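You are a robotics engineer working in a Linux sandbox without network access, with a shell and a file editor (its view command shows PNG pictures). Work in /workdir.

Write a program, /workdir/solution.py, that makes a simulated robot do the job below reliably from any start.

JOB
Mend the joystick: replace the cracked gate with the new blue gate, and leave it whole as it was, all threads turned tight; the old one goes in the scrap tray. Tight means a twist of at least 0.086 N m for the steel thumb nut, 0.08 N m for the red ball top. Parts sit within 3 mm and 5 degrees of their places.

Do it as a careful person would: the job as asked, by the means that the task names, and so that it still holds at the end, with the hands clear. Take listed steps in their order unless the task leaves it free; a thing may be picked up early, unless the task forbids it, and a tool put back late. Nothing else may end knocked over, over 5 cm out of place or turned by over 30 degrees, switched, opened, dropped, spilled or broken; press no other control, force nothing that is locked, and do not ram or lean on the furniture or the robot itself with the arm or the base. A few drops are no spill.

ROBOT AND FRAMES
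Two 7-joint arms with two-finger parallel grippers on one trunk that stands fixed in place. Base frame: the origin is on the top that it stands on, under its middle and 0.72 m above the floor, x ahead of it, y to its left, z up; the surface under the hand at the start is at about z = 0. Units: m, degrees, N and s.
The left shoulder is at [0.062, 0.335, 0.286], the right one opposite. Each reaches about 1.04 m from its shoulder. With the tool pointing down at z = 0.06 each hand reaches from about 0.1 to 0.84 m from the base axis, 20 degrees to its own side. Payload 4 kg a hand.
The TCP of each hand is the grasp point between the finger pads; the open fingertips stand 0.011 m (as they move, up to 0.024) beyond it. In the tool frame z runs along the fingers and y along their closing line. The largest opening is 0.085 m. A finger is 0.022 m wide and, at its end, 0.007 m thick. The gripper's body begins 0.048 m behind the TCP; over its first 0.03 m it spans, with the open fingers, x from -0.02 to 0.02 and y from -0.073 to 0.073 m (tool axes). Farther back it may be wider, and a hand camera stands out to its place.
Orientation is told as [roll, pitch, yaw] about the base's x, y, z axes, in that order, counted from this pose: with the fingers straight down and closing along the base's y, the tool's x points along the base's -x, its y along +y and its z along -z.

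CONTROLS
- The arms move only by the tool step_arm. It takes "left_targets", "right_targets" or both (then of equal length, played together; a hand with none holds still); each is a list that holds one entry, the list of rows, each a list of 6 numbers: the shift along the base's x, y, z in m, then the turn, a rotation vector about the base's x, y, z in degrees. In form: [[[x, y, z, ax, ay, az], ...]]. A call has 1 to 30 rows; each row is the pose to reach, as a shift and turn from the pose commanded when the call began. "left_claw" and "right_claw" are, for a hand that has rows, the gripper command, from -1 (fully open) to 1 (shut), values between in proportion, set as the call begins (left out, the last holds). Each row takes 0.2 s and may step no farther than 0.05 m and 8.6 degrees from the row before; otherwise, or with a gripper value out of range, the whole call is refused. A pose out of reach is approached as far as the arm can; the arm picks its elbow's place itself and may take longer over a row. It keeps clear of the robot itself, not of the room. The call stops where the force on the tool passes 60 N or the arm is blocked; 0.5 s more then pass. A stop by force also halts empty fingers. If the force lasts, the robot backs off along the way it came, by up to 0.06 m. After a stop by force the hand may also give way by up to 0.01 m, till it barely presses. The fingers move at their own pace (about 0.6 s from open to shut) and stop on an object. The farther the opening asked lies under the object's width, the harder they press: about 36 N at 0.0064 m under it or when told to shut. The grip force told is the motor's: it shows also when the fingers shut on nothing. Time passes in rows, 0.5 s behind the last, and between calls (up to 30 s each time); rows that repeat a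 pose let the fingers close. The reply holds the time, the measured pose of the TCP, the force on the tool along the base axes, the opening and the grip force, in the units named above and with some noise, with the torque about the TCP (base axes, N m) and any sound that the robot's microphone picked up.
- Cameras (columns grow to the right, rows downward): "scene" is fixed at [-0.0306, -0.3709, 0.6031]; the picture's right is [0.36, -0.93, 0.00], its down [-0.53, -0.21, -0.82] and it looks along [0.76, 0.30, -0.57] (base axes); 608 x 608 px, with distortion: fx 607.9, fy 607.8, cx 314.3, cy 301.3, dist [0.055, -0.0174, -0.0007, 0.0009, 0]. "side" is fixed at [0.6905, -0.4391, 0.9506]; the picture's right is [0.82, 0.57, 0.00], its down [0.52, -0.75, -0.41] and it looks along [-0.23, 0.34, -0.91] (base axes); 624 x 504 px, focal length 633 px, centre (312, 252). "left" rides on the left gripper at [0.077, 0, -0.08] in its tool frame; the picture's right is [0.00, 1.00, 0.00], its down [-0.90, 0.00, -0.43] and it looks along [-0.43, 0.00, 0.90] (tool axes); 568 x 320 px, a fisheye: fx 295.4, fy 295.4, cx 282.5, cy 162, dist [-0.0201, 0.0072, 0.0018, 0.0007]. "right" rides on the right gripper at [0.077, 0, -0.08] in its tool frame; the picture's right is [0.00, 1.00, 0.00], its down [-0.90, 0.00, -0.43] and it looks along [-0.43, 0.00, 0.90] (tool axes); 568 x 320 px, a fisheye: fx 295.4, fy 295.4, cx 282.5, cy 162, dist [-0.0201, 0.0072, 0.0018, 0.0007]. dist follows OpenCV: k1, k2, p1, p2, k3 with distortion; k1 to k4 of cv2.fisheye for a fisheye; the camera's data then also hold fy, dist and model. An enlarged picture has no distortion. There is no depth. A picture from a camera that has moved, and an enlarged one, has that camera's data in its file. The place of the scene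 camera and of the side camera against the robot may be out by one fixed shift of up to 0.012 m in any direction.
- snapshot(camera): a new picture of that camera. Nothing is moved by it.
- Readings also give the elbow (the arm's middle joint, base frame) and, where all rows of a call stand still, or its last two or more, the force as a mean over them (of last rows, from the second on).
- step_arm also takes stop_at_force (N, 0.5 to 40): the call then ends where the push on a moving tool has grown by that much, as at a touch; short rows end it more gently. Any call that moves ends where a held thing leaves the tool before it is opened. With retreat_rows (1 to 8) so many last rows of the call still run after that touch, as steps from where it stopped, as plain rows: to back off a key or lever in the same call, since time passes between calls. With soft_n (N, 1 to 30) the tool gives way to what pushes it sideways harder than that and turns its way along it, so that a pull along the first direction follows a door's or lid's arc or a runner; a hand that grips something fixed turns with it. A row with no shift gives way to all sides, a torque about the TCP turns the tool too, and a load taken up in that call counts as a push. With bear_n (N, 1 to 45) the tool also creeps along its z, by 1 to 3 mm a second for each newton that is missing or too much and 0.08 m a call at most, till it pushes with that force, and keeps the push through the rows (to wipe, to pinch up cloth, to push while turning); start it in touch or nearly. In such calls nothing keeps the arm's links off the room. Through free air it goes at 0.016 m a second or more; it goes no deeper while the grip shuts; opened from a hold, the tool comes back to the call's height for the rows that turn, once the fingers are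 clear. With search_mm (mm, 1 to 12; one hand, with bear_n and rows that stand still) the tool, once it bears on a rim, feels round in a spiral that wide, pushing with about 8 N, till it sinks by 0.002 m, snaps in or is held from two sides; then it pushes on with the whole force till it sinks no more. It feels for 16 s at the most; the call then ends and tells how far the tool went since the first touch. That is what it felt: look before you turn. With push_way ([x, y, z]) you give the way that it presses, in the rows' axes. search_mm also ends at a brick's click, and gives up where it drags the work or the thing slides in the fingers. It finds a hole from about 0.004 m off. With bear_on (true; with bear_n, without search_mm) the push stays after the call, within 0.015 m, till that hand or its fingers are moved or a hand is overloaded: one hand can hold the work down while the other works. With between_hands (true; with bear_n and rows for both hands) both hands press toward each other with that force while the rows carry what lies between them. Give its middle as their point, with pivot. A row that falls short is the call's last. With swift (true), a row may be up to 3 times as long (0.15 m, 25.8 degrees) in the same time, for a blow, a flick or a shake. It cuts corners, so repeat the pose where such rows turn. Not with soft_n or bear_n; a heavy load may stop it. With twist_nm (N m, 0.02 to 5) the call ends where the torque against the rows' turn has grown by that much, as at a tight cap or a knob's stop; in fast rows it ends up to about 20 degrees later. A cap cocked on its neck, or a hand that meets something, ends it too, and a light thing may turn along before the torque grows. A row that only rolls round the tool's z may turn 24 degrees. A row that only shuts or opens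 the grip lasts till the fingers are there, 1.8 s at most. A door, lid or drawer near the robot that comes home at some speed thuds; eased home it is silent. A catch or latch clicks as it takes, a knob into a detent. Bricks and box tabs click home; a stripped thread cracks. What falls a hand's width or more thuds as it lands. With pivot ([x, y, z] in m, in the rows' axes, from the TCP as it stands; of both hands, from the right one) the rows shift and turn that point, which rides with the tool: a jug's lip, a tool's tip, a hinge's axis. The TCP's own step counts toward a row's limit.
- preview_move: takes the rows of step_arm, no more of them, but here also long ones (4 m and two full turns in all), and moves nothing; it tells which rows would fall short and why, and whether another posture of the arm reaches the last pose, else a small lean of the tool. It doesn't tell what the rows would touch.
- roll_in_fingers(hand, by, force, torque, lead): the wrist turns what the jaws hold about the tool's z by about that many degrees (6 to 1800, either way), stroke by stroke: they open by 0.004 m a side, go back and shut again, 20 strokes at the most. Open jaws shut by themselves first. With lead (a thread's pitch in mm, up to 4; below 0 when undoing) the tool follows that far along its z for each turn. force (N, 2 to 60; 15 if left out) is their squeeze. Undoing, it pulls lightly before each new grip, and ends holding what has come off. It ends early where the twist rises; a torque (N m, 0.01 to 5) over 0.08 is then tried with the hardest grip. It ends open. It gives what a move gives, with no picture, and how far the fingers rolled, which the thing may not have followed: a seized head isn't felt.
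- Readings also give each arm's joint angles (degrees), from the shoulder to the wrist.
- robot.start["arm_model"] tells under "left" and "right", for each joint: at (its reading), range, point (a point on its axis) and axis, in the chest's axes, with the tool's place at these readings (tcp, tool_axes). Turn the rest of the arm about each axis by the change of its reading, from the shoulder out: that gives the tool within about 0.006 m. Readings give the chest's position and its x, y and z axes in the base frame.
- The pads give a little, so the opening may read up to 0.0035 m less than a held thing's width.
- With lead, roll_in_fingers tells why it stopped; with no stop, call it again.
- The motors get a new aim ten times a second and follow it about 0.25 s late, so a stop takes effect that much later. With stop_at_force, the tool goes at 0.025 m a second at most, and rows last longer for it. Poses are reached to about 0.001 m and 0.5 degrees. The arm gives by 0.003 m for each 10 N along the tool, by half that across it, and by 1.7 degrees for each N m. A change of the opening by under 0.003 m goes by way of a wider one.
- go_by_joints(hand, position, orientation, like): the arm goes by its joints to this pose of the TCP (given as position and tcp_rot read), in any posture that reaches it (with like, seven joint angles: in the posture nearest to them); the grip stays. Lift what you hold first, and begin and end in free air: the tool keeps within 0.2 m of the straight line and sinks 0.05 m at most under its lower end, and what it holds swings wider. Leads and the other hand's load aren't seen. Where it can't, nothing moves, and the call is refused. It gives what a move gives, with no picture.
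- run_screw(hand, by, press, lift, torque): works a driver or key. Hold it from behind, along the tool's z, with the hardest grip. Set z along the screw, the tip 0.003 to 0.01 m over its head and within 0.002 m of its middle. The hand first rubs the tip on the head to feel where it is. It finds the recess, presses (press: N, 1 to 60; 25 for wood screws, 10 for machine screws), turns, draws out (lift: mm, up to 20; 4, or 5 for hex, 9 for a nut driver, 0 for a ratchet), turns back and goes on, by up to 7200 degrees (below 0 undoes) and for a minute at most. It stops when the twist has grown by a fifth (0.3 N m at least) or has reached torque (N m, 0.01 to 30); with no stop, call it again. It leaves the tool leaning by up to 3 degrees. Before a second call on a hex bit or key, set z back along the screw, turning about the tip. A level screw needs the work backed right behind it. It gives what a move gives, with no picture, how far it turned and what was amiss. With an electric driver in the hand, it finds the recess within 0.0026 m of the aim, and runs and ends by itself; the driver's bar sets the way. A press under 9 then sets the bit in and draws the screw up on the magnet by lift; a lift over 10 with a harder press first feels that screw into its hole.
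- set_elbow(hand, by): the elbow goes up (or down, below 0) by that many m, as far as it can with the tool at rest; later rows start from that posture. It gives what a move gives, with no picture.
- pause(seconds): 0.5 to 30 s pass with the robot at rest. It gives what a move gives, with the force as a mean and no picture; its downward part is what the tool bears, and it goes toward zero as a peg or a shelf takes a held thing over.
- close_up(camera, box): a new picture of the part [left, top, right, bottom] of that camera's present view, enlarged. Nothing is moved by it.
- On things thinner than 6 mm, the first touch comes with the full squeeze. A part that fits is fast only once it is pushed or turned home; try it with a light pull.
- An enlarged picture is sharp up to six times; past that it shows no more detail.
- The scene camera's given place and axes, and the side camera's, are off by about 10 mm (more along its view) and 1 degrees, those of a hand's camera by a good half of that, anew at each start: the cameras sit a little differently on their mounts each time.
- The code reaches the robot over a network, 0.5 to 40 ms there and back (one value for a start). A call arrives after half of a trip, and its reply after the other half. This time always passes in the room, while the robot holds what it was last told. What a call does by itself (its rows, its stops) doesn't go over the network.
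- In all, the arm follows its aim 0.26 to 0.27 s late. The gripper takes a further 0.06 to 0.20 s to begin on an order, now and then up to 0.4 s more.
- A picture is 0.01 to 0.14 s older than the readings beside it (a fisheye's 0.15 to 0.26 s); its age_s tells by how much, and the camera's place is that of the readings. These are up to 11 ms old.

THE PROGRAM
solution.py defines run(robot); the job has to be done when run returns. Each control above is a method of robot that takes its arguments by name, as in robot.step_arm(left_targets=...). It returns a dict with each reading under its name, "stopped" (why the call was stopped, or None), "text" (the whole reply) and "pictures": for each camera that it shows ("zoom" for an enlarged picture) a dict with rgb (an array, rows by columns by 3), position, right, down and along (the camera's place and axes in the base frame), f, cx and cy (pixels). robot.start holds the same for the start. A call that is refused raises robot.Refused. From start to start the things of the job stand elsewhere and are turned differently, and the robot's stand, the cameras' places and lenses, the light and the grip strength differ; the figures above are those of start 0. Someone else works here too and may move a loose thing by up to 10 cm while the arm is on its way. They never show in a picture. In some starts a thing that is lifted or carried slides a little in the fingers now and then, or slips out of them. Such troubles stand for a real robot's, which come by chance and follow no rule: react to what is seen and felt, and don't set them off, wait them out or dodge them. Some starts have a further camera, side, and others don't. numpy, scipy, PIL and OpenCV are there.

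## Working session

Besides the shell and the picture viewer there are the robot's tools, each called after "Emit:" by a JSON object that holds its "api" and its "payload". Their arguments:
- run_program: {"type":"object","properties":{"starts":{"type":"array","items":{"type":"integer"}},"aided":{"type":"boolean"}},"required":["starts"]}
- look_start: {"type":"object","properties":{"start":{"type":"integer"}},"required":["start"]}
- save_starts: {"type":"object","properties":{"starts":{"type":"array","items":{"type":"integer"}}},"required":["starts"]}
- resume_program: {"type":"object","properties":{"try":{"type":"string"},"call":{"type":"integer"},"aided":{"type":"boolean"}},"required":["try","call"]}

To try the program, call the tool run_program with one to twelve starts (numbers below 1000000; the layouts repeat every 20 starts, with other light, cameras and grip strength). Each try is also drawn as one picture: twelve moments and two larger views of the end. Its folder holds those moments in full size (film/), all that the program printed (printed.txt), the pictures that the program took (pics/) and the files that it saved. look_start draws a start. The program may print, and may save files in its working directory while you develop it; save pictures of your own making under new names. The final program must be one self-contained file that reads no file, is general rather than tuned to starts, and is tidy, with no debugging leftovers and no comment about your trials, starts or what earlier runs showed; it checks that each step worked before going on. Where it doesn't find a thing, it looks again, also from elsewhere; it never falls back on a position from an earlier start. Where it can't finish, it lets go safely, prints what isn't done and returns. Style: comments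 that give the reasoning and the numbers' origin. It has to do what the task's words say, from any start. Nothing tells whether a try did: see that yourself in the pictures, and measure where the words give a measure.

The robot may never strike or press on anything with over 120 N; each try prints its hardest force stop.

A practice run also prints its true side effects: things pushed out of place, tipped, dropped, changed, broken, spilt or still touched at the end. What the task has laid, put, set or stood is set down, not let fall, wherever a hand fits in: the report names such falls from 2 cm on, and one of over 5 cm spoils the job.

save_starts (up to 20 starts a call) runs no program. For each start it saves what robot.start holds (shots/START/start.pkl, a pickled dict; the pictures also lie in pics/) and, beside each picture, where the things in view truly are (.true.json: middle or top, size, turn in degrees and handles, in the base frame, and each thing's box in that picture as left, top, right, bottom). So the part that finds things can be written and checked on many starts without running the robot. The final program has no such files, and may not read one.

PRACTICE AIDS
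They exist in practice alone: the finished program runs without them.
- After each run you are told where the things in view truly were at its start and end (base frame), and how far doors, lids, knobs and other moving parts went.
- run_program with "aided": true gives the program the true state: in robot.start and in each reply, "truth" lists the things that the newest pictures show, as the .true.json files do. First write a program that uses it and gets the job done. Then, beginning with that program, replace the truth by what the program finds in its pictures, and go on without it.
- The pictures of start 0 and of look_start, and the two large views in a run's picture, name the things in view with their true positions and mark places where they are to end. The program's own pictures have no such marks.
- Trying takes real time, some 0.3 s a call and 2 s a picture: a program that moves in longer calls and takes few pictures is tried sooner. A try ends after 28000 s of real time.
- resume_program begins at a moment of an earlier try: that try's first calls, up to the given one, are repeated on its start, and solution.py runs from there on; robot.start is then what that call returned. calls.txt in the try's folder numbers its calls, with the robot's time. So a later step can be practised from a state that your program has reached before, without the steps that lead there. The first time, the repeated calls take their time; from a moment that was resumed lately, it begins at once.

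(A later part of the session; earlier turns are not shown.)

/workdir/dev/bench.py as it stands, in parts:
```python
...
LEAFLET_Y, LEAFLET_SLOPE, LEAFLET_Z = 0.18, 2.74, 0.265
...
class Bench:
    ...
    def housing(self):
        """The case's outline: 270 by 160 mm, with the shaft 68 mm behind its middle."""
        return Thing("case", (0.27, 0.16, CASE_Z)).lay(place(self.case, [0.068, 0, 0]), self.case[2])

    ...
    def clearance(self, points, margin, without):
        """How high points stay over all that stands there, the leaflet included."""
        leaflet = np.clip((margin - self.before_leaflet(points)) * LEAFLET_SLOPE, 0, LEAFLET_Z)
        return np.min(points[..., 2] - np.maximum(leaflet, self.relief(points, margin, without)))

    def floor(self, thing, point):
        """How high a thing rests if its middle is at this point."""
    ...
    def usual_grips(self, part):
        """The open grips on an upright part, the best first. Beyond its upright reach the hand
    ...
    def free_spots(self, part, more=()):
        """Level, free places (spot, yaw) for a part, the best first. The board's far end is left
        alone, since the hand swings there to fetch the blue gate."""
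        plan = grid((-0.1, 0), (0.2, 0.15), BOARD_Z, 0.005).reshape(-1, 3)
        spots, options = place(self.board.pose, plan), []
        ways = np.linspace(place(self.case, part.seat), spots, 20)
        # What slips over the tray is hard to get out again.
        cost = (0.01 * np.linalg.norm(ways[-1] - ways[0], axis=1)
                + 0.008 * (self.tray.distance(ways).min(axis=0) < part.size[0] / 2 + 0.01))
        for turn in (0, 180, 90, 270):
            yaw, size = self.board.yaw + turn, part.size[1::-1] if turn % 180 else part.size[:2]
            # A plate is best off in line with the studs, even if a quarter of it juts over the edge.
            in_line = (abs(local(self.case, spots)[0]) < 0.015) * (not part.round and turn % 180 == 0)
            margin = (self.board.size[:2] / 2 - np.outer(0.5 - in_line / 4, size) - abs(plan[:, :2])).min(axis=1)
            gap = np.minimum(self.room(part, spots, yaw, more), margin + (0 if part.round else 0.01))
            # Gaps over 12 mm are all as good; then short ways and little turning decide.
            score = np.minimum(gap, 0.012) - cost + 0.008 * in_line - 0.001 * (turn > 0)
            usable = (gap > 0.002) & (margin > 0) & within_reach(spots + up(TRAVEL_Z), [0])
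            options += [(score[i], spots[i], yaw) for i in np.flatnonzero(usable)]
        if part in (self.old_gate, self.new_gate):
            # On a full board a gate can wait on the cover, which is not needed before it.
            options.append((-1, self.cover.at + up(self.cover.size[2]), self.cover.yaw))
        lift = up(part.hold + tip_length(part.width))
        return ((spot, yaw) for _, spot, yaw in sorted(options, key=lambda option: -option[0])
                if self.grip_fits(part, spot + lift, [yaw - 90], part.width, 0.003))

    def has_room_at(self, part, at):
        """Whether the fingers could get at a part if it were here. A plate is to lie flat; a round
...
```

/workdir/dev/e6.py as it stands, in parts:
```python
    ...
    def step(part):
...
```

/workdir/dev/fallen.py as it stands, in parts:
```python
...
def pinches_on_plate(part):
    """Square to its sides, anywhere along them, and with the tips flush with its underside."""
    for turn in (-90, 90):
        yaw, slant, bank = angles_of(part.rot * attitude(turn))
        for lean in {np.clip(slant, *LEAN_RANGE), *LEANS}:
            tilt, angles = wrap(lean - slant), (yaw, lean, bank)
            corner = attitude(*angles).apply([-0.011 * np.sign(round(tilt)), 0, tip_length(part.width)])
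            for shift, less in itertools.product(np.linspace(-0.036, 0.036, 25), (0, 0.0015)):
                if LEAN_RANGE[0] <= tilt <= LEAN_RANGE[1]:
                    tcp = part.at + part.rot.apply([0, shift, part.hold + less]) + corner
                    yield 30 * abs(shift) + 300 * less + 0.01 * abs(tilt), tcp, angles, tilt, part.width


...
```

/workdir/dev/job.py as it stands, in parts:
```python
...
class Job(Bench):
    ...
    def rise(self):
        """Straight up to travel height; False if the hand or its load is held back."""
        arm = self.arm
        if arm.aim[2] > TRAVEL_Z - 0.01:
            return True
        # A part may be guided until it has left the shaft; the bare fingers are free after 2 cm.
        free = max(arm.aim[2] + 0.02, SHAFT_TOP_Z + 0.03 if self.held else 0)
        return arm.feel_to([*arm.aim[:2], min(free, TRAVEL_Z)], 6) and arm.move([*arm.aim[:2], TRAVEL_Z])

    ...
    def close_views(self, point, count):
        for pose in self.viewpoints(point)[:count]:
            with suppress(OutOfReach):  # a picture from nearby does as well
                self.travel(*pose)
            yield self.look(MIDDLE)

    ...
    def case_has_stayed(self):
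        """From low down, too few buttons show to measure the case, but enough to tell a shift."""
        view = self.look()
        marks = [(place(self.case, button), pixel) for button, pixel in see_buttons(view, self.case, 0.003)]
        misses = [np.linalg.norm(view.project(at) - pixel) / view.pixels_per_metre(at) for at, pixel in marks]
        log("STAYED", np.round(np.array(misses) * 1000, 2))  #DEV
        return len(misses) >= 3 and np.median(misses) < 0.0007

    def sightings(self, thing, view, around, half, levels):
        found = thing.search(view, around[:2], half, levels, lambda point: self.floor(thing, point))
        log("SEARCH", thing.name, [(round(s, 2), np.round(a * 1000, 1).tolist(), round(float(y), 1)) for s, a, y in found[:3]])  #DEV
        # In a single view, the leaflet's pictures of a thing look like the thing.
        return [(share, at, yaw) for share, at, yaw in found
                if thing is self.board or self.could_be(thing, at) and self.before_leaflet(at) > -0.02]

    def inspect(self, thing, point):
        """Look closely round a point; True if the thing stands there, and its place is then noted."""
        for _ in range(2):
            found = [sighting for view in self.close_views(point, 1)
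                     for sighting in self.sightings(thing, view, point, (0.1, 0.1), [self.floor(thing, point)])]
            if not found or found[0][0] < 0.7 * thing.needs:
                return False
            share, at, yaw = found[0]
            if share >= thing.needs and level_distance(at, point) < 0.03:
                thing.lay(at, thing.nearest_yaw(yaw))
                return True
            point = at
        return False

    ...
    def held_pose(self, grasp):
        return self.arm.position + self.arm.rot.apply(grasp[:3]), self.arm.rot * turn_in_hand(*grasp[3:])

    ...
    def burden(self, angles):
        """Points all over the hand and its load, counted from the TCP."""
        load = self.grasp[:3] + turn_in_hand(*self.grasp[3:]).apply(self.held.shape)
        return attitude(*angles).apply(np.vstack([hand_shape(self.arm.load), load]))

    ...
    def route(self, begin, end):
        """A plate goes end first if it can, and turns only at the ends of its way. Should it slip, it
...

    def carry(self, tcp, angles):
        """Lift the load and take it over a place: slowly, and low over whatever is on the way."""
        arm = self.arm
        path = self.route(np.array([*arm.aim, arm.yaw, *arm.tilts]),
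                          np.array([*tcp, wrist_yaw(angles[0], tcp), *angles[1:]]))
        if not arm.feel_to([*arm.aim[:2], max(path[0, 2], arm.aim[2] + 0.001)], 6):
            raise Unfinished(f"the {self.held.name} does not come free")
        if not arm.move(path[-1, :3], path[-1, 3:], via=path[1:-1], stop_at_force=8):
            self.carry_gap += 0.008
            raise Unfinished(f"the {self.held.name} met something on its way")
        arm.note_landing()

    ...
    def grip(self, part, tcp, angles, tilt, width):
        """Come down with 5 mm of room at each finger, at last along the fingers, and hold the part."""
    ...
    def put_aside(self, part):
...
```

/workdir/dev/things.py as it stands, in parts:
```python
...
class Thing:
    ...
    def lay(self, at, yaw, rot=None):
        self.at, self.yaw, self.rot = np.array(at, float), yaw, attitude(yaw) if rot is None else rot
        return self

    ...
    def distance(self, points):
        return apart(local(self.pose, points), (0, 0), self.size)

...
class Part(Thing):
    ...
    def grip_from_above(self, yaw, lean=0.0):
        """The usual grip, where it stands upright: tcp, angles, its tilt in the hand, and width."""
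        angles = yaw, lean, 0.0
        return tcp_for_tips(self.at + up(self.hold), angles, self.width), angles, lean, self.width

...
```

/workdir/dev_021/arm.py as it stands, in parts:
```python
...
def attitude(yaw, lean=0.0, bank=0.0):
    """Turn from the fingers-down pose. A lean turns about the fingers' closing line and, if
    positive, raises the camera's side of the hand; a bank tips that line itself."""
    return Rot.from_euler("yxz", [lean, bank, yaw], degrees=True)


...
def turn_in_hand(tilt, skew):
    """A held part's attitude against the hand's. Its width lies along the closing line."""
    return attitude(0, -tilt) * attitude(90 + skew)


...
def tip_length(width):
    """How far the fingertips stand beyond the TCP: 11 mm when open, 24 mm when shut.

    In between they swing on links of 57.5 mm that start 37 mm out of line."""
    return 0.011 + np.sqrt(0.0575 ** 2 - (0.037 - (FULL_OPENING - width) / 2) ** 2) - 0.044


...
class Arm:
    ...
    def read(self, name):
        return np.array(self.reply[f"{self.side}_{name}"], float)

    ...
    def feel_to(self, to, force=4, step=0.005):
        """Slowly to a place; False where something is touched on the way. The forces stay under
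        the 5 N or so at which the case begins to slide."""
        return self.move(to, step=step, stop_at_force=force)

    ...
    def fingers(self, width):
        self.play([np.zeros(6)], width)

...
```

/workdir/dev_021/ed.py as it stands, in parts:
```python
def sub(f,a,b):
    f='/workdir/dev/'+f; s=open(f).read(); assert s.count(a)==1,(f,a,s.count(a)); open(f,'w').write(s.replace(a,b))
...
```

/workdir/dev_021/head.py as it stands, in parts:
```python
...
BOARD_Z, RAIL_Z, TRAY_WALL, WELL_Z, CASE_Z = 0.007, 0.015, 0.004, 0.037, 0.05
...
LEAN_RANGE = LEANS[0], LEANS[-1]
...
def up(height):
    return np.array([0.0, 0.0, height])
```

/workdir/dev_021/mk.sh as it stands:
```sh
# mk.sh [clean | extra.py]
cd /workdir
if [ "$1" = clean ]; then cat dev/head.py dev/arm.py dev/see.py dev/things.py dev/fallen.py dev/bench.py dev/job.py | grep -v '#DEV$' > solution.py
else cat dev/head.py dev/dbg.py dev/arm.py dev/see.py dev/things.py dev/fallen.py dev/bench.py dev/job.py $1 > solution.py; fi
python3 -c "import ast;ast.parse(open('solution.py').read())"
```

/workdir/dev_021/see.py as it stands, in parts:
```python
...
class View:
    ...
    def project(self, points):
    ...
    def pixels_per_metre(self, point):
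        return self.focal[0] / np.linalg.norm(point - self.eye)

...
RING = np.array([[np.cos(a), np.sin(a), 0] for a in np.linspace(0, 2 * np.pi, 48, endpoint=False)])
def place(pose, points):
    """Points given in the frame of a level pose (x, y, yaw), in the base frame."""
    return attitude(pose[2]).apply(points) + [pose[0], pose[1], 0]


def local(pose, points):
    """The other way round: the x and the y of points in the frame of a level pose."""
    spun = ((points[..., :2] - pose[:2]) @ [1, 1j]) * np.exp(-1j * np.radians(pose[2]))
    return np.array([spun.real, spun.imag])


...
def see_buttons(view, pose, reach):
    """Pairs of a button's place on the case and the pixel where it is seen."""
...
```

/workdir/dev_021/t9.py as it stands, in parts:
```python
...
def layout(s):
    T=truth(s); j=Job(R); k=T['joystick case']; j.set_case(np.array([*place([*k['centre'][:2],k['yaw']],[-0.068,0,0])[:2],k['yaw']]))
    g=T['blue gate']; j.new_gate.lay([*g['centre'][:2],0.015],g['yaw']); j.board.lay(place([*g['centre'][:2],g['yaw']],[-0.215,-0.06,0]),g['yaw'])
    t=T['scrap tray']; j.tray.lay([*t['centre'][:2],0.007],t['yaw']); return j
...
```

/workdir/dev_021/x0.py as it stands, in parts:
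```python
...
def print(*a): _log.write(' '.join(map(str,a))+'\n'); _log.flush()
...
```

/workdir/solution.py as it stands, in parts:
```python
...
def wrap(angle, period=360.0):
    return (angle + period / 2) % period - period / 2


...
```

```bash
cd /workdir; cat dev/ed.py dev/t9.py dev/t24.py dev/e6.py dev/sum.sh dev/lg.sh; ls runs | tail -30
```

```text
def sub(f,a,b):
    f='/workdir/dev/'+f; s=open(f).read(); assert s.count(a)==1,(f,a,s.count(a)); open(f,'w').write(s.replace(a,b))
def between(f,a,b,new):
    f='/workdir/dev/'+f; s=open(f).read(); assert s.count(a)==1,(f,a,s.count(a)); i=s.index(a); j=s.index(b,i); open(f,'w').write(s[:i]+new+s[j:])
exec(open('dev/off.py').read())
sys.path.insert(0,'.'); from truth import truth
class R: start=pickle.load(open('shots/0/start.pkl','rb'))
def layout(s):
    T=truth(s); j=Job(R); k=T['joystick case']; j.set_case(np.array([*place([*k['centre'][:2],k['yaw']],[-0.068,0,0])[:2],k['yaw']]))
    g=T['blue gate']; j.new_gate.lay([*g['centre'][:2],0.015],g['yaw']); j.board.lay(place([*g['centre'][:2],g['yaw']],[-0.215,-0.06,0]),g['yaw'])
    t=T['scrap tray']; j.tray.lay([*t['centre'][:2],0.007],t['yaw']); return j
if __name__=='__main__':
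  for s in range(20):
    j=layout(s); t0=time.time(); g=j.usual_grips(j.new_gate)
    out=f'{s:2d} blue {[w[2] for w in g]} far {not can_come_down_on(j.new_gate.at,[0]):d} vp {len(j.viewpoints(j.new_gate.at))} {len(j.viewpoints(j.tray.at))}'
    def sd(spot,yaw): j.held.lay(spot,yaw); j.held.astray=False; j.held=None
    j.set_down=sd
    for p in (j.ball,j.sleeve,*j.nuts,j.cover,j.new_gate):
        p.on_stack=False; p.astray=True; j.held=p; j.arm.load=p.width; j.grasp=np.array([0,0,-p.hold-tip_length(p.width),0,0])
        try:
            j.put_aside(p); b=local(j.board.pose,p.at)*1000; g=j.usual_grips(p)
            out+=f' | {j.room(p,p.at[None],p.yaw)[0]*1000:3.0f} {b[0]:4.0f} {b[1]:4.0f} {p.yaw-j.board.yaw:3.0f} c{local(j.case,p.at)[0]*1000:4.0f} g{len(g)} v{len(j.viewpoints(p.at))}'
        except Unfinished as e: out+=' | none'
    print(out,'%.1fs'%(time.time()-t0))
__name__='x'; exec(open('dev/t9.py').read())
for s in range(20):
    j=layout(s); g=j.new_gate; P=j.swivel_poses(g)
    askew = wrap(g.yaw - 90 - outward_yaw(g.at) - 20, 180) + 20
    out=f'{s:2d} gap {local(j.case,g.at)[0]*1000-203-27:.0f} askew {askew:.0f} '+(str(np.round(P[0][1]))+str(np.round(P[-1][1]))+' reach %s'%[int(within_reach(*p)) for p in P] if P else 'none')
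    if P:
        g.lay(g.at+attitude(j.case[2]).apply([0.004,0,0]),g.yaw+(P[-1][1][0]-P[0][1][0])*0.93)
    G=j.usual_grips(g)
    if G:
        tcp,angles,tilt,w=G[0]; j.held=g; j.arm.load=w
        for p in (j.ball,j.sleeve,*j.nuts,j.cover,j.old_gate): p.at=None
        middle=attitude(*angles).inv().apply(g.at+g.middle-tcp)*[1,0,1]; j.grasp=np.array([*(middle-turn_in_hand(tilt,0).apply(g.middle)),tilt,0])
        j.before_leaflet=lambda points: 0.18-local(j.board.pose,points)[1]
        t,a=j.hand_pose(place(j.case,[0,0,0.07]),j.case[2])
        path=j.route(np.array([*tcp,wrist_yaw(angles[0],tcp),*angles[1:]]),np.array([*t,wrist_yaw(a[0],t),*a[1:]]))
        out+=f' grip {np.round(angles)} n{len(path)} yaw {np.round(path[[0,len(path)//2,-1],3])} z {np.round(path[::3,2]*1000).astype(int).tolist()}'
    print(out)


# ---- experiment: the blue gate slips on the first part of its way
_play,_route=Arm.play,Job.route
_plan={'row':None}
def _iplay(self,rows,width=None,**o):
    if self.load and _plan['row'] is not None and o.get('stop_at_force')==8:
        rows=np.array(rows,float)
        if len(rows)>=_plan['row']:
            k=_plan['row']; _plan['row']=None
            _play(self,rows[:k],None,**o); job=_plan['job']
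            log('INJECT',job.held.name,k,'case',np.round(local(job.case,job.held_at)*1000),'z',round(job.held_at[2]*1000))
            _play(self,[np.zeros(6)],min(self.opening+0.02,FULL_OPENING)); self.wait(); self.wait()
            self.adopt_measured(); raise Unfinished('it slipped (injected)')
        _plan['row']-=len(rows)
    return _play(self,rows,width,**o)
Arm.play=_iplay
def run(robot):
    left = Arm(robot, "left")
    for stop in ([*left.aim[:2], 0.4], [0.36, 0.3, 0.42]):
        with suppress(Unfinished): left.move(stop)
    job=Job(robot); _plan['job']=job; job.calibrate(); job.take_stock()
    rng=np.random.default_rng(int(abs(job.mount[0])*1e9)); first=[1]
    def step(part):
        job.find(part); job.take(part)
        if first:
            first.pop(); _plan['row']=int(rng.integers(4,16)); parts=job.parts
            def route(self,b,e):
                self.parts=[part]; p=_route(self,b,e); self.parts=parts; return p[:20]
            Job.route=route
            try: job.carry(*job.hand_pose(place(job.case,[0,0,0.07]),job.case[2]))
            finally: Job.route=_route
        job.put_aside(part)
    try: job.persist(step,job.new_gate); print('OK')
    except Unfinished as e: print('FAILED',e)
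    job.withdraw()
#!/bin/sh
# sum.sh run-dir : the story of the slips
python3 - "$@" <<'P'
import sys,re
N={'ball':'red ball','dust':'white dust','first':'steel','second':'steel','gate':'clear','cracked':'cracked','blue':'blue'}
for d in sys.argv[1:]:
    print('####',d); L=open(d+'/log.txt').read().split('\n'); T={}; last=None; cur=None; nf=0; pic=''; seen={}
    for l in L:
        if l.startswith('        true'):
            k=l.split('[')[0].strip()[5:]; T[k]=l.split(k)[1].strip(); seen[k]=1
        if l.startswith('  pic'): pic=l.split()[1][:4]
        if re.match('INJECT|!! TROUBLE|PINCH|DRAG|FALLEN|BORE',l):
            l=l.replace('np.float64','')
            if l.startswith('FALLEN'):
                nf+=1
                if nf>2: continue
                key=N[l.split()[1]]; tr=[v for k,v in T.items() if k.startswith(key)]
                l='   '+pic+' '+re.sub(r' +',' ','|'.join(l.split('|')[:3]))[7:]+'  TRUE '+' '.join(tr)
            else: nf=0
            if l.startswith('!!') and 'injected' in l: continue
            key=re.sub(r'[-0-9. ]','',l)
            print(l[:210])
P
#!/bin/sh
# lg.sh log pattern before after [nth]
n=$(grep -n "$2" $1 | sed -n "${5:-1}p" | cut -d: -f1)
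sed -n "$((n-$3)),$((n+$4))p" $1 | sed -E "s/-> \[([^]]*)\]/[\1]/; s/np.float64//g; s/ g=[0-9.]+ j7=[-0-9.]+ j\[[^]]*\]//; s/'push_way': \[0, 0, -1\]//; s/'stop_at_force'/sf/; s/ Tz=[-0-9.]+//; s/\(right hand\)//; s/; the commanded pose is now the measured one//" | cut -c1-${W:-190}
018_start207
019_start204
020_start208
020_start209
020_start210
020_start211
020_start212
020_start213
020_start214
020_start215
021_start208
021_start210
021_start211
021_start214
021_start216
021_start217
021_start218
021_start219
022_start220
022_start222
022_start225
022_start227
022_start230
022_start231
022_start232
022_start234
022_start235
022_start236
022_start237
022_start238
```

```bash
cd /workdir; cp -r dev dev_022; cat > /tmp/ed1.py <<'E'
import sys; sys.path.insert(0,'/workdir/dev')
from ed import *
sub('bench.py',"        if part in (self.old_gate, self.new_gate):\n","        if part in (self.old_gate, self.new_gate) and not self.cover.on_stack:\n")
sub('fallen.py',"""                if LEAN_RANGE[0] <= tilt <= LEAN_RANGE[1]:
                    tcp = part.at + part.rot.apply([0, shift, part.hold + less]) + corner
                    yield 30 * abs(shift) + 300 * less + 0.01 * abs(tilt), tcp, angles, tilt, part.width
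""","""                # Tilted a little further than the hand can lean, it is laid down one end first.
                beyond = abs(tilt - np.clip(tilt, *LEAN_RANGE))
                if beyond <= 18:
                    tcp = part.at + part.rot.apply([0, shift, part.hold + less]) + corner
                    cost = 30 * abs(shift) + 300 * less + 0.01 * abs(tilt) + 2 * bool(beyond)
                    yield cost, tcp, angles, tilt, part.width
""")
sub('job.py','''        arm = self.arm
        path = self.route(''','''        arm = self.arm
        self.ease_off_case()
        path = self.route(''')
sub('job.py','''    def carry(self, tcp, angles):
''','''    def ease_off_case(self):
        """A load that lies against the case would rub on its way up, and turn in the fingers."""
        at, rot = self.held_pose(self.grasp)
        load, case = at + rot.apply(self.held.shape), self.housing()
        if at[2] < WELL_Z - 0.01 and abs(case.distance(load).min()) < 0.003:
            away = max(case.rot.apply(0.003 * RING[::12]), key=lambda way: case.distance(load + way).min())
            self.arm.feel_to(self.arm.aim + away + up(0.001), 6)

    def carry(self, tcp, angles):
''')
E
python3 /tmp/ed1.py; sh dev/mk.sh; cat dev/off.py; cat > dev/t25.py <<'E'
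__name__='x'; exec(open('dev/t9.py').read())
for s in range(20):
    j=layout(s); out=f'{s:2d}'
    def sd(spot,yaw): j.held.lay(spot,yaw); j.held.astray=False; j.held=None
    j.set_down=sd
    for p in (j.ball,j.sleeve,*j.nuts,j.cover):
        p.on_stack=False; p.astray=True; j.held=p; j.arm.load=p.width; j.grasp=np.array([0,0,-p.hold-tip_length(p.width),0,0]); j.put_aside(p)
    j.old_gate.on_stack=False; j.old_gate.lay(j.tray.at+up(.004),j.tray.yaw)
    for p in (j.new_gate,j.cover):
      out+=' | '+p.name[:4]; keep_=(p.at.copy(),p.yaw)
      for tilt in (-40,-25,-15,15,30,45,60,75):
        p.astray=True; j.held=p; j.arm.load=p.width
        corner=np.array([-0.011*np.sign(tilt),0,tip_length(p.width)])
        j.grasp=np.array([*(-corner-turn_in_hand(tilt,0).apply(up(p.hold))),tilt,0]); t0=time.time()
        try: j.put_aside(p); out+=f' {tilt}:{"C" if p.at[2]>0.01 else "y"}{time.time()-t0:.0f}'
        except Unfinished: out+=f' {tilt}:--'
      p.lay(*keep_); p.astray=False
    print(out,flush=True)
E
OMP_NUM_THREADS=1 timeout 560 python3 dev/t25.py
```

```text
import pickle,glob,sys,time
for _f in ('head','arm','see','things','fallen','bench','job'): exec(open(f'/workdir/dev/{_f}.py').read())
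def load(f):
    f=f[:-4] if f.endswith(('.png','.pkl')) else f
    p=pickle.load(open(f+'.pkl','rb')); p['rgb']=cv2.imread(f+'.png')[...,::-1].copy(); p['name']=f; return p
def TT(p,n): return [t for t in p['truth'] if t['name']==n]
np.set_printoptions(suppress=True,linewidth=200)
def log(*a): pass
 0 | blue -40:y2 -25:y2 -15:y2 15:y2 30:y2 45:y2 60:C3 75:y2 | gate -40:y1 -25:y2 -15:y1 15:y1 30:y1 45:y2 60:y1 75:y2
 1 | blue -40:y2 -25:y2 -15:y2 15:y2 30:y2 45:y2 60:C3 75:C3 | gate -40:y2 -25:y2 -15:y2 15:y2 30:y1 45:y2 60:y1 75:y1
 2 | blue -40:C1 -25:C2 -15:C2 15:C2 30:C2 45:C2 60:C2 75:C2 | gate -40:y2 -25:y2 -15:y2 15:y1 30:y1 45:y1 60:y2 75:y2
 3 | blue -40:-- -25:-- -15:C1 15:C1 30:-- 45:-- 60:-- 75:-- | gate -40:y1 -25:y2 -15:y1 15:y1 30:y2 45:y2 60:y2 75:y2
 4 | blue -40:C2 -25:C1 -15:C1 15:C1 30:C1 45:C1 60:C1 75:C1 | gate -40:y1 -25:y1 -15:y1 15:y2 30:y2 45:y2 60:y2 75:y2
 5 | blue -40:y2 -25:y2 -15:y2 15:y2 30:y2 45:y2 60:y2 75:y2 | gate -40:y2 -25:y2 -15:y2 15:y1 30:y1 45:y1 60:y1 75:y1
 6 | blue -40:y2 -25:y2 -15:y2 15:y2 30:y2 45:y2 60:y2 75:y2 | gate -40:y2 -25:y2 -15:y2 15:y2 30:y2 45:y2 60:y2 75:y1
 7 | blue -40:C2 -25:-- -15:C1 15:-- 30:-- 45:-- 60:-- 75:-- | gate -40:y2 -25:y2 -15:y2 15:y2 30:y2 45:y2 60:-- 75:--
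 8 | blue -40:y1 -25:y1 -15:y1 15:y1 30:y1 45:y1 60:y2 75:y2 | gate -40:y2 -25:y2 -15:y2 15:y2 30:y2 45:y2 60:y1 75:y1
 9 | blue -40:-- -25:-- -15:C1 15:C2 30:C1 45:C1 60:C1 75:C1 | gate -40:y2 -25:y1 -15:y1 15:y1 30:y1 45:y1 60:y1 75:y1
10 | blue -40:y1 -25:y1 -15:y1 15:y1 30:y1 45:y1 60:-- 75:-- | gate -40:y1 -25:y2 -15:y1 15:y1 30:y1 45:y1 60:y1 75:y1
11 | blue -40:C1 -25:C1 -15:C1 15:C1 30:-- 45:-- 60:-- 75:-- | gate -40:y1 -25:y1 -15:y1 15:y1 30:y1 45:y1 60:y1 75:y1
12 | blue -40:y1 -25:y1 -15:y1 15:y1 30:y1 45:y1 60:-- 75:-- | gate -40:y1 -25:y1 -15:y1 15:y1 30:y1 45:y1 60:-- 75:y1
13 | blue -40:C1 -25:-- -15:C1 15:C1 30:-- 45:-- 60:-- 75:-- | gate -40:y1 -25:y1 -15:y1 15:y1 30:y2 45:y2 60:y2 75:y2
14 | blue -40:y1 -25:y1 -15:y1 15:y1 30:y2 45:y2 60:y2 75:y2 | gate -40:y2 -25:y2 -15:y2 15:y2 30:y2 45:y1 60:y2 75:y2
15 | blue -40:C1 -25:C1 -15:C1 15:C2 30:C2 45:C2 60:C1 75:C1 | gate -40:y1 -25:y1 -15:y2 15:y2 30:y2 45:y2 60:y2 75:y2
16 | blue -40:C1 -25:C1 -15:C1 15:C1 30:C2 45:C2 60:-- 75:-- | gate -40:y2 -25:y2 -15:y1 15:y1 30:y1 45:y1 60:-- 75:y1
```

```bash
cd /workdir; cat > /tmp/ed1.py <<'E'
import sys; sys.path.insert(0,'/workdir/dev')
from ed import *
sub('bench.py',"""            options.append((-1, self.cover.at + up(self.cover.size[2]), self.cover.yaw))
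""","""            options += [(-1, self.cover.at + up(self.cover.size[2]), self.cover.yaw + turn)
                        for turn in (0, 180, *range(30, 360, 30))]
""")
E
python3 /tmp/ed1.py; sed -i 's/for s in range(20):/for s in map(int,sys.argv[1:]):/; s/for p in (j.new_gate,j.cover):/for p in (j.new_gate,):/' dev/t25.py; (OMP_NUM_THREADS=1 timeout 560 python3 dev/t25.py 3 7 9 10 11 > /tmp/a.txt &  OMP_NUM_THREADS=1 timeout 560 python3 dev/t25.py 12 13 16 17 18 19 > /tmp/b.txt; wait); cat /tmp/a.txt /tmp/b.txt
```

```text
 3 | blue -40:C2 -25:C2 -15:C2 15:C2 30:C2 45:C2 60:-- 75:C2
 7 | blue -40:C2 -25:C2 -15:C2 15:C2 30:C2 45:C2 60:C2 75:C2
 9 | blue -40:C2 -25:C2 -15:C2 15:C2 30:C2 45:C2 60:C2 75:C2
10 | blue -40:y2 -25:y2 -15:y2 15:y2 30:y2 45:y2 60:C2 75:C2
11 | blue -40:C2 -25:C2 -15:C1 15:C2 30:C2 45:C2 60:C2 75:C2
12 | blue -40:y2 -25:y2 -15:y2 15:y1 30:y2 45:y2 60:-- 75:--
13 | blue -40:C2 -25:C2 -15:C2 15:C2 30:C2 45:C2 60:C2 75:C2
16 | blue -40:C2 -25:C2 -15:C2 15:C2 30:C2 45:C2 60:C2 75:C2
17 | blue -40:y2 -25:y3 -15:y2 15:y2 30:y2 45:y2 60:C2 75:C2
18 | blue -40:C2 -25:C2 -15:C2 15:C2 30:C2 45:C2 60:C2 75:C2
19 | blue -40:C2 -25:C2 -15:C2 15:C2 30:C2 45:C2 60:C2 75:C2
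```

View /workdir/start0/pics/000_scene.png

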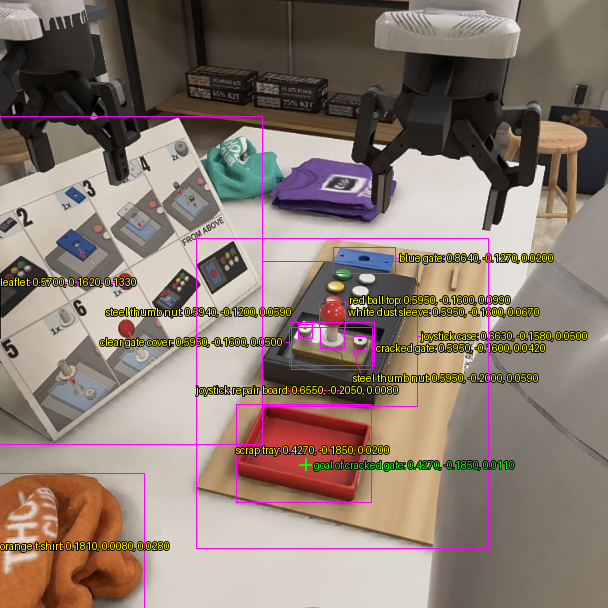

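```bash
cd /workdir; cat > /tmp/ed1.py <<'E'
import sys; sys.path.insert(0,'/workdir/dev')
from ed import *
sub('bench.py',"""            options += [(-1, self.cover.at + up(self.cover.size[2]), self.cover.yaw + turn)
                        for turn in (0, 180, *range(30, 360, 30))]
""","""            options += [(-1 - abs(wrap(turn, 180)), self.cover.at + up(self.cover.size[2]),
                         self.cover.yaw + turn) for turn in range(0, 360, 30)]
""")
E
python3 /tmp/ed1.py; sh dev/mk.sh clean; awk 'length>108 {print FILENAME":"FNR": "length": "$0}' solution.py; cat > dev/unused.py <<'E'
import ast,re,collections
s=open('/workdir/solution.py').read(); t=ast.parse(s)
words=collections.Counter()
for n in ast.walk(t):
    if isinstance(n,ast.Name) and isinstance(n.ctx,ast.Load): words[n.id]+=1
    if isinstance(n,ast.Attribute) and isinstance(n.ctx,ast.Load): words[n.attr]+=1
for n in ast.walk(t):
    names=[]
    if isinstance(n,(ast.FunctionDef,ast.ClassDef)): names=[n.name]
    if isinstance(n,(ast.Import,ast.ImportFrom)): names=[a.asname or a.name for a in n.names]
    if isinstance(n,ast.Name) and isinstance(n.ctx,ast.Store): names=[n.id]
    if isinstance(n,ast.Attribute) and isinstance(n.ctx,ast.Store): names=[n.attr]
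    for x in names:
        if not words[x] and not x.startswith('_'): print('unused',x,n.lineno)
    if isinstance(n,ast.FunctionDef):
        loads={m.id for m in ast.walk(n) if isinstance(m,ast.Name) and isinstance(m.ctx,ast.Load)}
        st={m.id for m in ast.walk(n) if isinstance(m,ast.Name) and isinstance(m.ctx,ast.Store)}|{a.arg for a in n.args.args}
        for x in st-loads:
            if not x.startswith('_') and x!='self': print('unused local',x,n.name)
import builtins
defined={n.id for n in ast.walk(t) if isinstance(n,ast.Name) and isinstance(n.ctx,ast.Store)}|{n.name for n in ast.walk(t) if isinstance(n,(ast.FunctionDef,ast.ClassDef,ast.ExceptHandler))}|{n.arg for n in ast.walk(t) if isinstance(n,ast.arg)}|{a.asname or a.name for n in ast.walk(t) if isinstance(n,(ast.Import,ast.ImportFrom)) for a in n.names}|set(dir(builtins))
for n in ast.walk(t):
    if isinstance(n,ast.Name) and n.id not in defined: print('undefined',n.id,n.lineno)
E
python3 dev/unused.py; wc solution.py
```

```text
solution.py:940: 118:         middle, rot = middle + best[:, :3].mean(axis=0), Rot.from_rotvec(best[:, 3:].mean(axis=0), degrees=True) * rot
solution.py:983: 110:             width = round(2 * abs((attitude(-yaw) * part.rot).apply(part.shape - part.middle)[:, 1]).max(), 3)
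solution.py:1058: 109:         rolled = max(local(self.board.pose, part.at)[1] + 0.02 for part in self.parts if part.at is not None)
solution.py:1129: 110:             np.linalg.norm(tcp - tcp_then) < 0.005 and (rot_then.inv() * attitude(*angles)).magnitude() < 0.35
solution.py:1213: 113:             margin = (self.board.size[:2] / 2 - np.outer(0.5 - in_line / 4, size) - abs(plan[:, :2])).min(axis=1)
solution.py:1249: 109:             if (self.board.distance(part.at + shift) < limit and self.clearance(swept, -0.002, part) > -0.003
solution.py:1386: 110:         misses = [np.linalg.norm(view.project(at) - pixel) / view.pixels_per_metre(at) for at, pixel in marks]
solution.py:1399: 112:                      for sighting in self.sightings(thing, view, point, (0.1, 0.1), [self.floor(thing, point)])]
solution.py:1526: 110:         heights = [-self.clearance(self.burden(pose[3:]) + [*pose[:2], 0], 0.008, self.held) for pose in path]
solution.py:1703: 113:             self.grip(part, *part.grip_from_above(part.yaw - 90) if part.on_stack else self.usual_grips(part)[0])
unused run 1928
  1948  12371 101007 solution.py
```

```bash
cd /workdir; cat > /tmp/ed1.py <<'E'
import sys; sys.path.insert(0,'/workdir/dev')
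from ed import *
sub('fallen.py',"""        middle, rot = middle + best[:, :3].mean(axis=0), Rot.from_rotvec(best[:, 3:].mean(axis=0), degrees=True) * rot
""","""        step = best.mean(axis=0)
        middle, rot = middle + step[:3], Rot.from_rotvec(step[3:], degrees=True) * rot
""")
sub('fallen.py',"""            width = round(2 * abs((attitude(-yaw) * part.rot).apply(part.shape - part.middle)[:, 1]).max(), 3)
""","""            across = (attitude(-yaw) * part.rot).apply(part.shape - part.middle)[:, 1]
            width = round(2 * abs(across).max(), 3)
""")
sub('bench.py',"""        rolled = max(local(self.board.pose, part.at)[1] + 0.02 for part in self.parts if part.at is not None)
        return max(LEAFLET_Y, rolled) - local(self.board.pose, points)[1]
""","""        rolled = max(local(self.board.pose, part.at)[1] for part in self.parts if part.at is not None)
        return max(LEAFLET_Y, rolled + 0.02) - local(self.board.pose, points)[1]
""")
sub('bench.py',"""            np.linalg.norm(tcp - tcp_then) < 0.005 and (rot_then.inv() * attitude(*angles)).magnitude() < 0.35
            for tcp_then, rot_then in part.failed_grips)
""","""            np.linalg.norm(tcp - at) < 0.005 and (rot.inv() * attitude(*angles)).magnitude() < 0.35
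            for at, rot in part.failed_grips)
""")
sub('bench.py',"""            margin = (self.board.size[:2] / 2 - np.outer(0.5 - in_line / 4, size) - abs(plan[:, :2])).min(axis=1)
""","""            extent = abs(plan[:, :2]) + np.outer(0.5 - in_line / 4, size)
            margin = (self.board.size[:2] / 2 - extent).min(axis=1)
""")
sub('bench.py',"""            if (self.board.distance(part.at + shift) < limit and self.clearance(swept, -0.002, part) > -0.003
                    and self.has_room_at(part, part.at + shift)):
""","""            if (self.board.distance(part.at + shift) < limit
                    and self.clearance(swept, -0.002, part) > -0.003
                    and self.has_room_at(part, part.at + shift)):
""")
sub('job.py',"""        marks = [(place(self.case, button), pixel) for button, pixel in see_buttons(view, self.case, 0.003)]
        misses = [np.linalg.norm(view.project(at) - pixel) / view.pixels_per_metre(at) for at, pixel in marks]
""","""        misses = []
        for button, pixel in see_buttons(view, self.case, 0.003):
            at = place(self.case, button)
            misses.append(np.linalg.norm(view.project(at) - pixel) / view.pixels_per_metre(at))
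""")
sub('job.py',"""            found = [sighting for view in self.close_views(point, 1)
                     for sighting in self.sightings(thing, view, point, (0.1, 0.1), [self.floor(thing, point)])]
""","""            levels = [self.floor(thing, point)]
            found = [sighting for view in self.close_views(point, 1)
                     for sighting in self.sightings(thing, view, point, (0.1, 0.1), levels)]
""")
sub('job.py',"""        heights = [-self.clearance(self.burden(pose[3:]) + [*pose[:2], 0], 0.008, self.held) for pose in path]
""","""        heights = [-self.clearance(self.burden(pose[3:]) + [*pose[:2], 0], 0.008, self.held)
                   for pose in path]
""")
sub('job.py',"""            self.grip(part, *part.grip_from_above(part.yaw - 90) if part.on_stack else self.usual_grips(part)[0])
""","""            grip = part.grip_from_above(part.yaw - 90) if part.on_stack else self.usual_grips(part)[0]
            self.grip(part, *grip)
""")
E
python3 /tmp/ed1.py; sh dev/mk.sh clean; python3 dev/unused.py; sh dev/mk.sh
```

```text
unused run 1937
```

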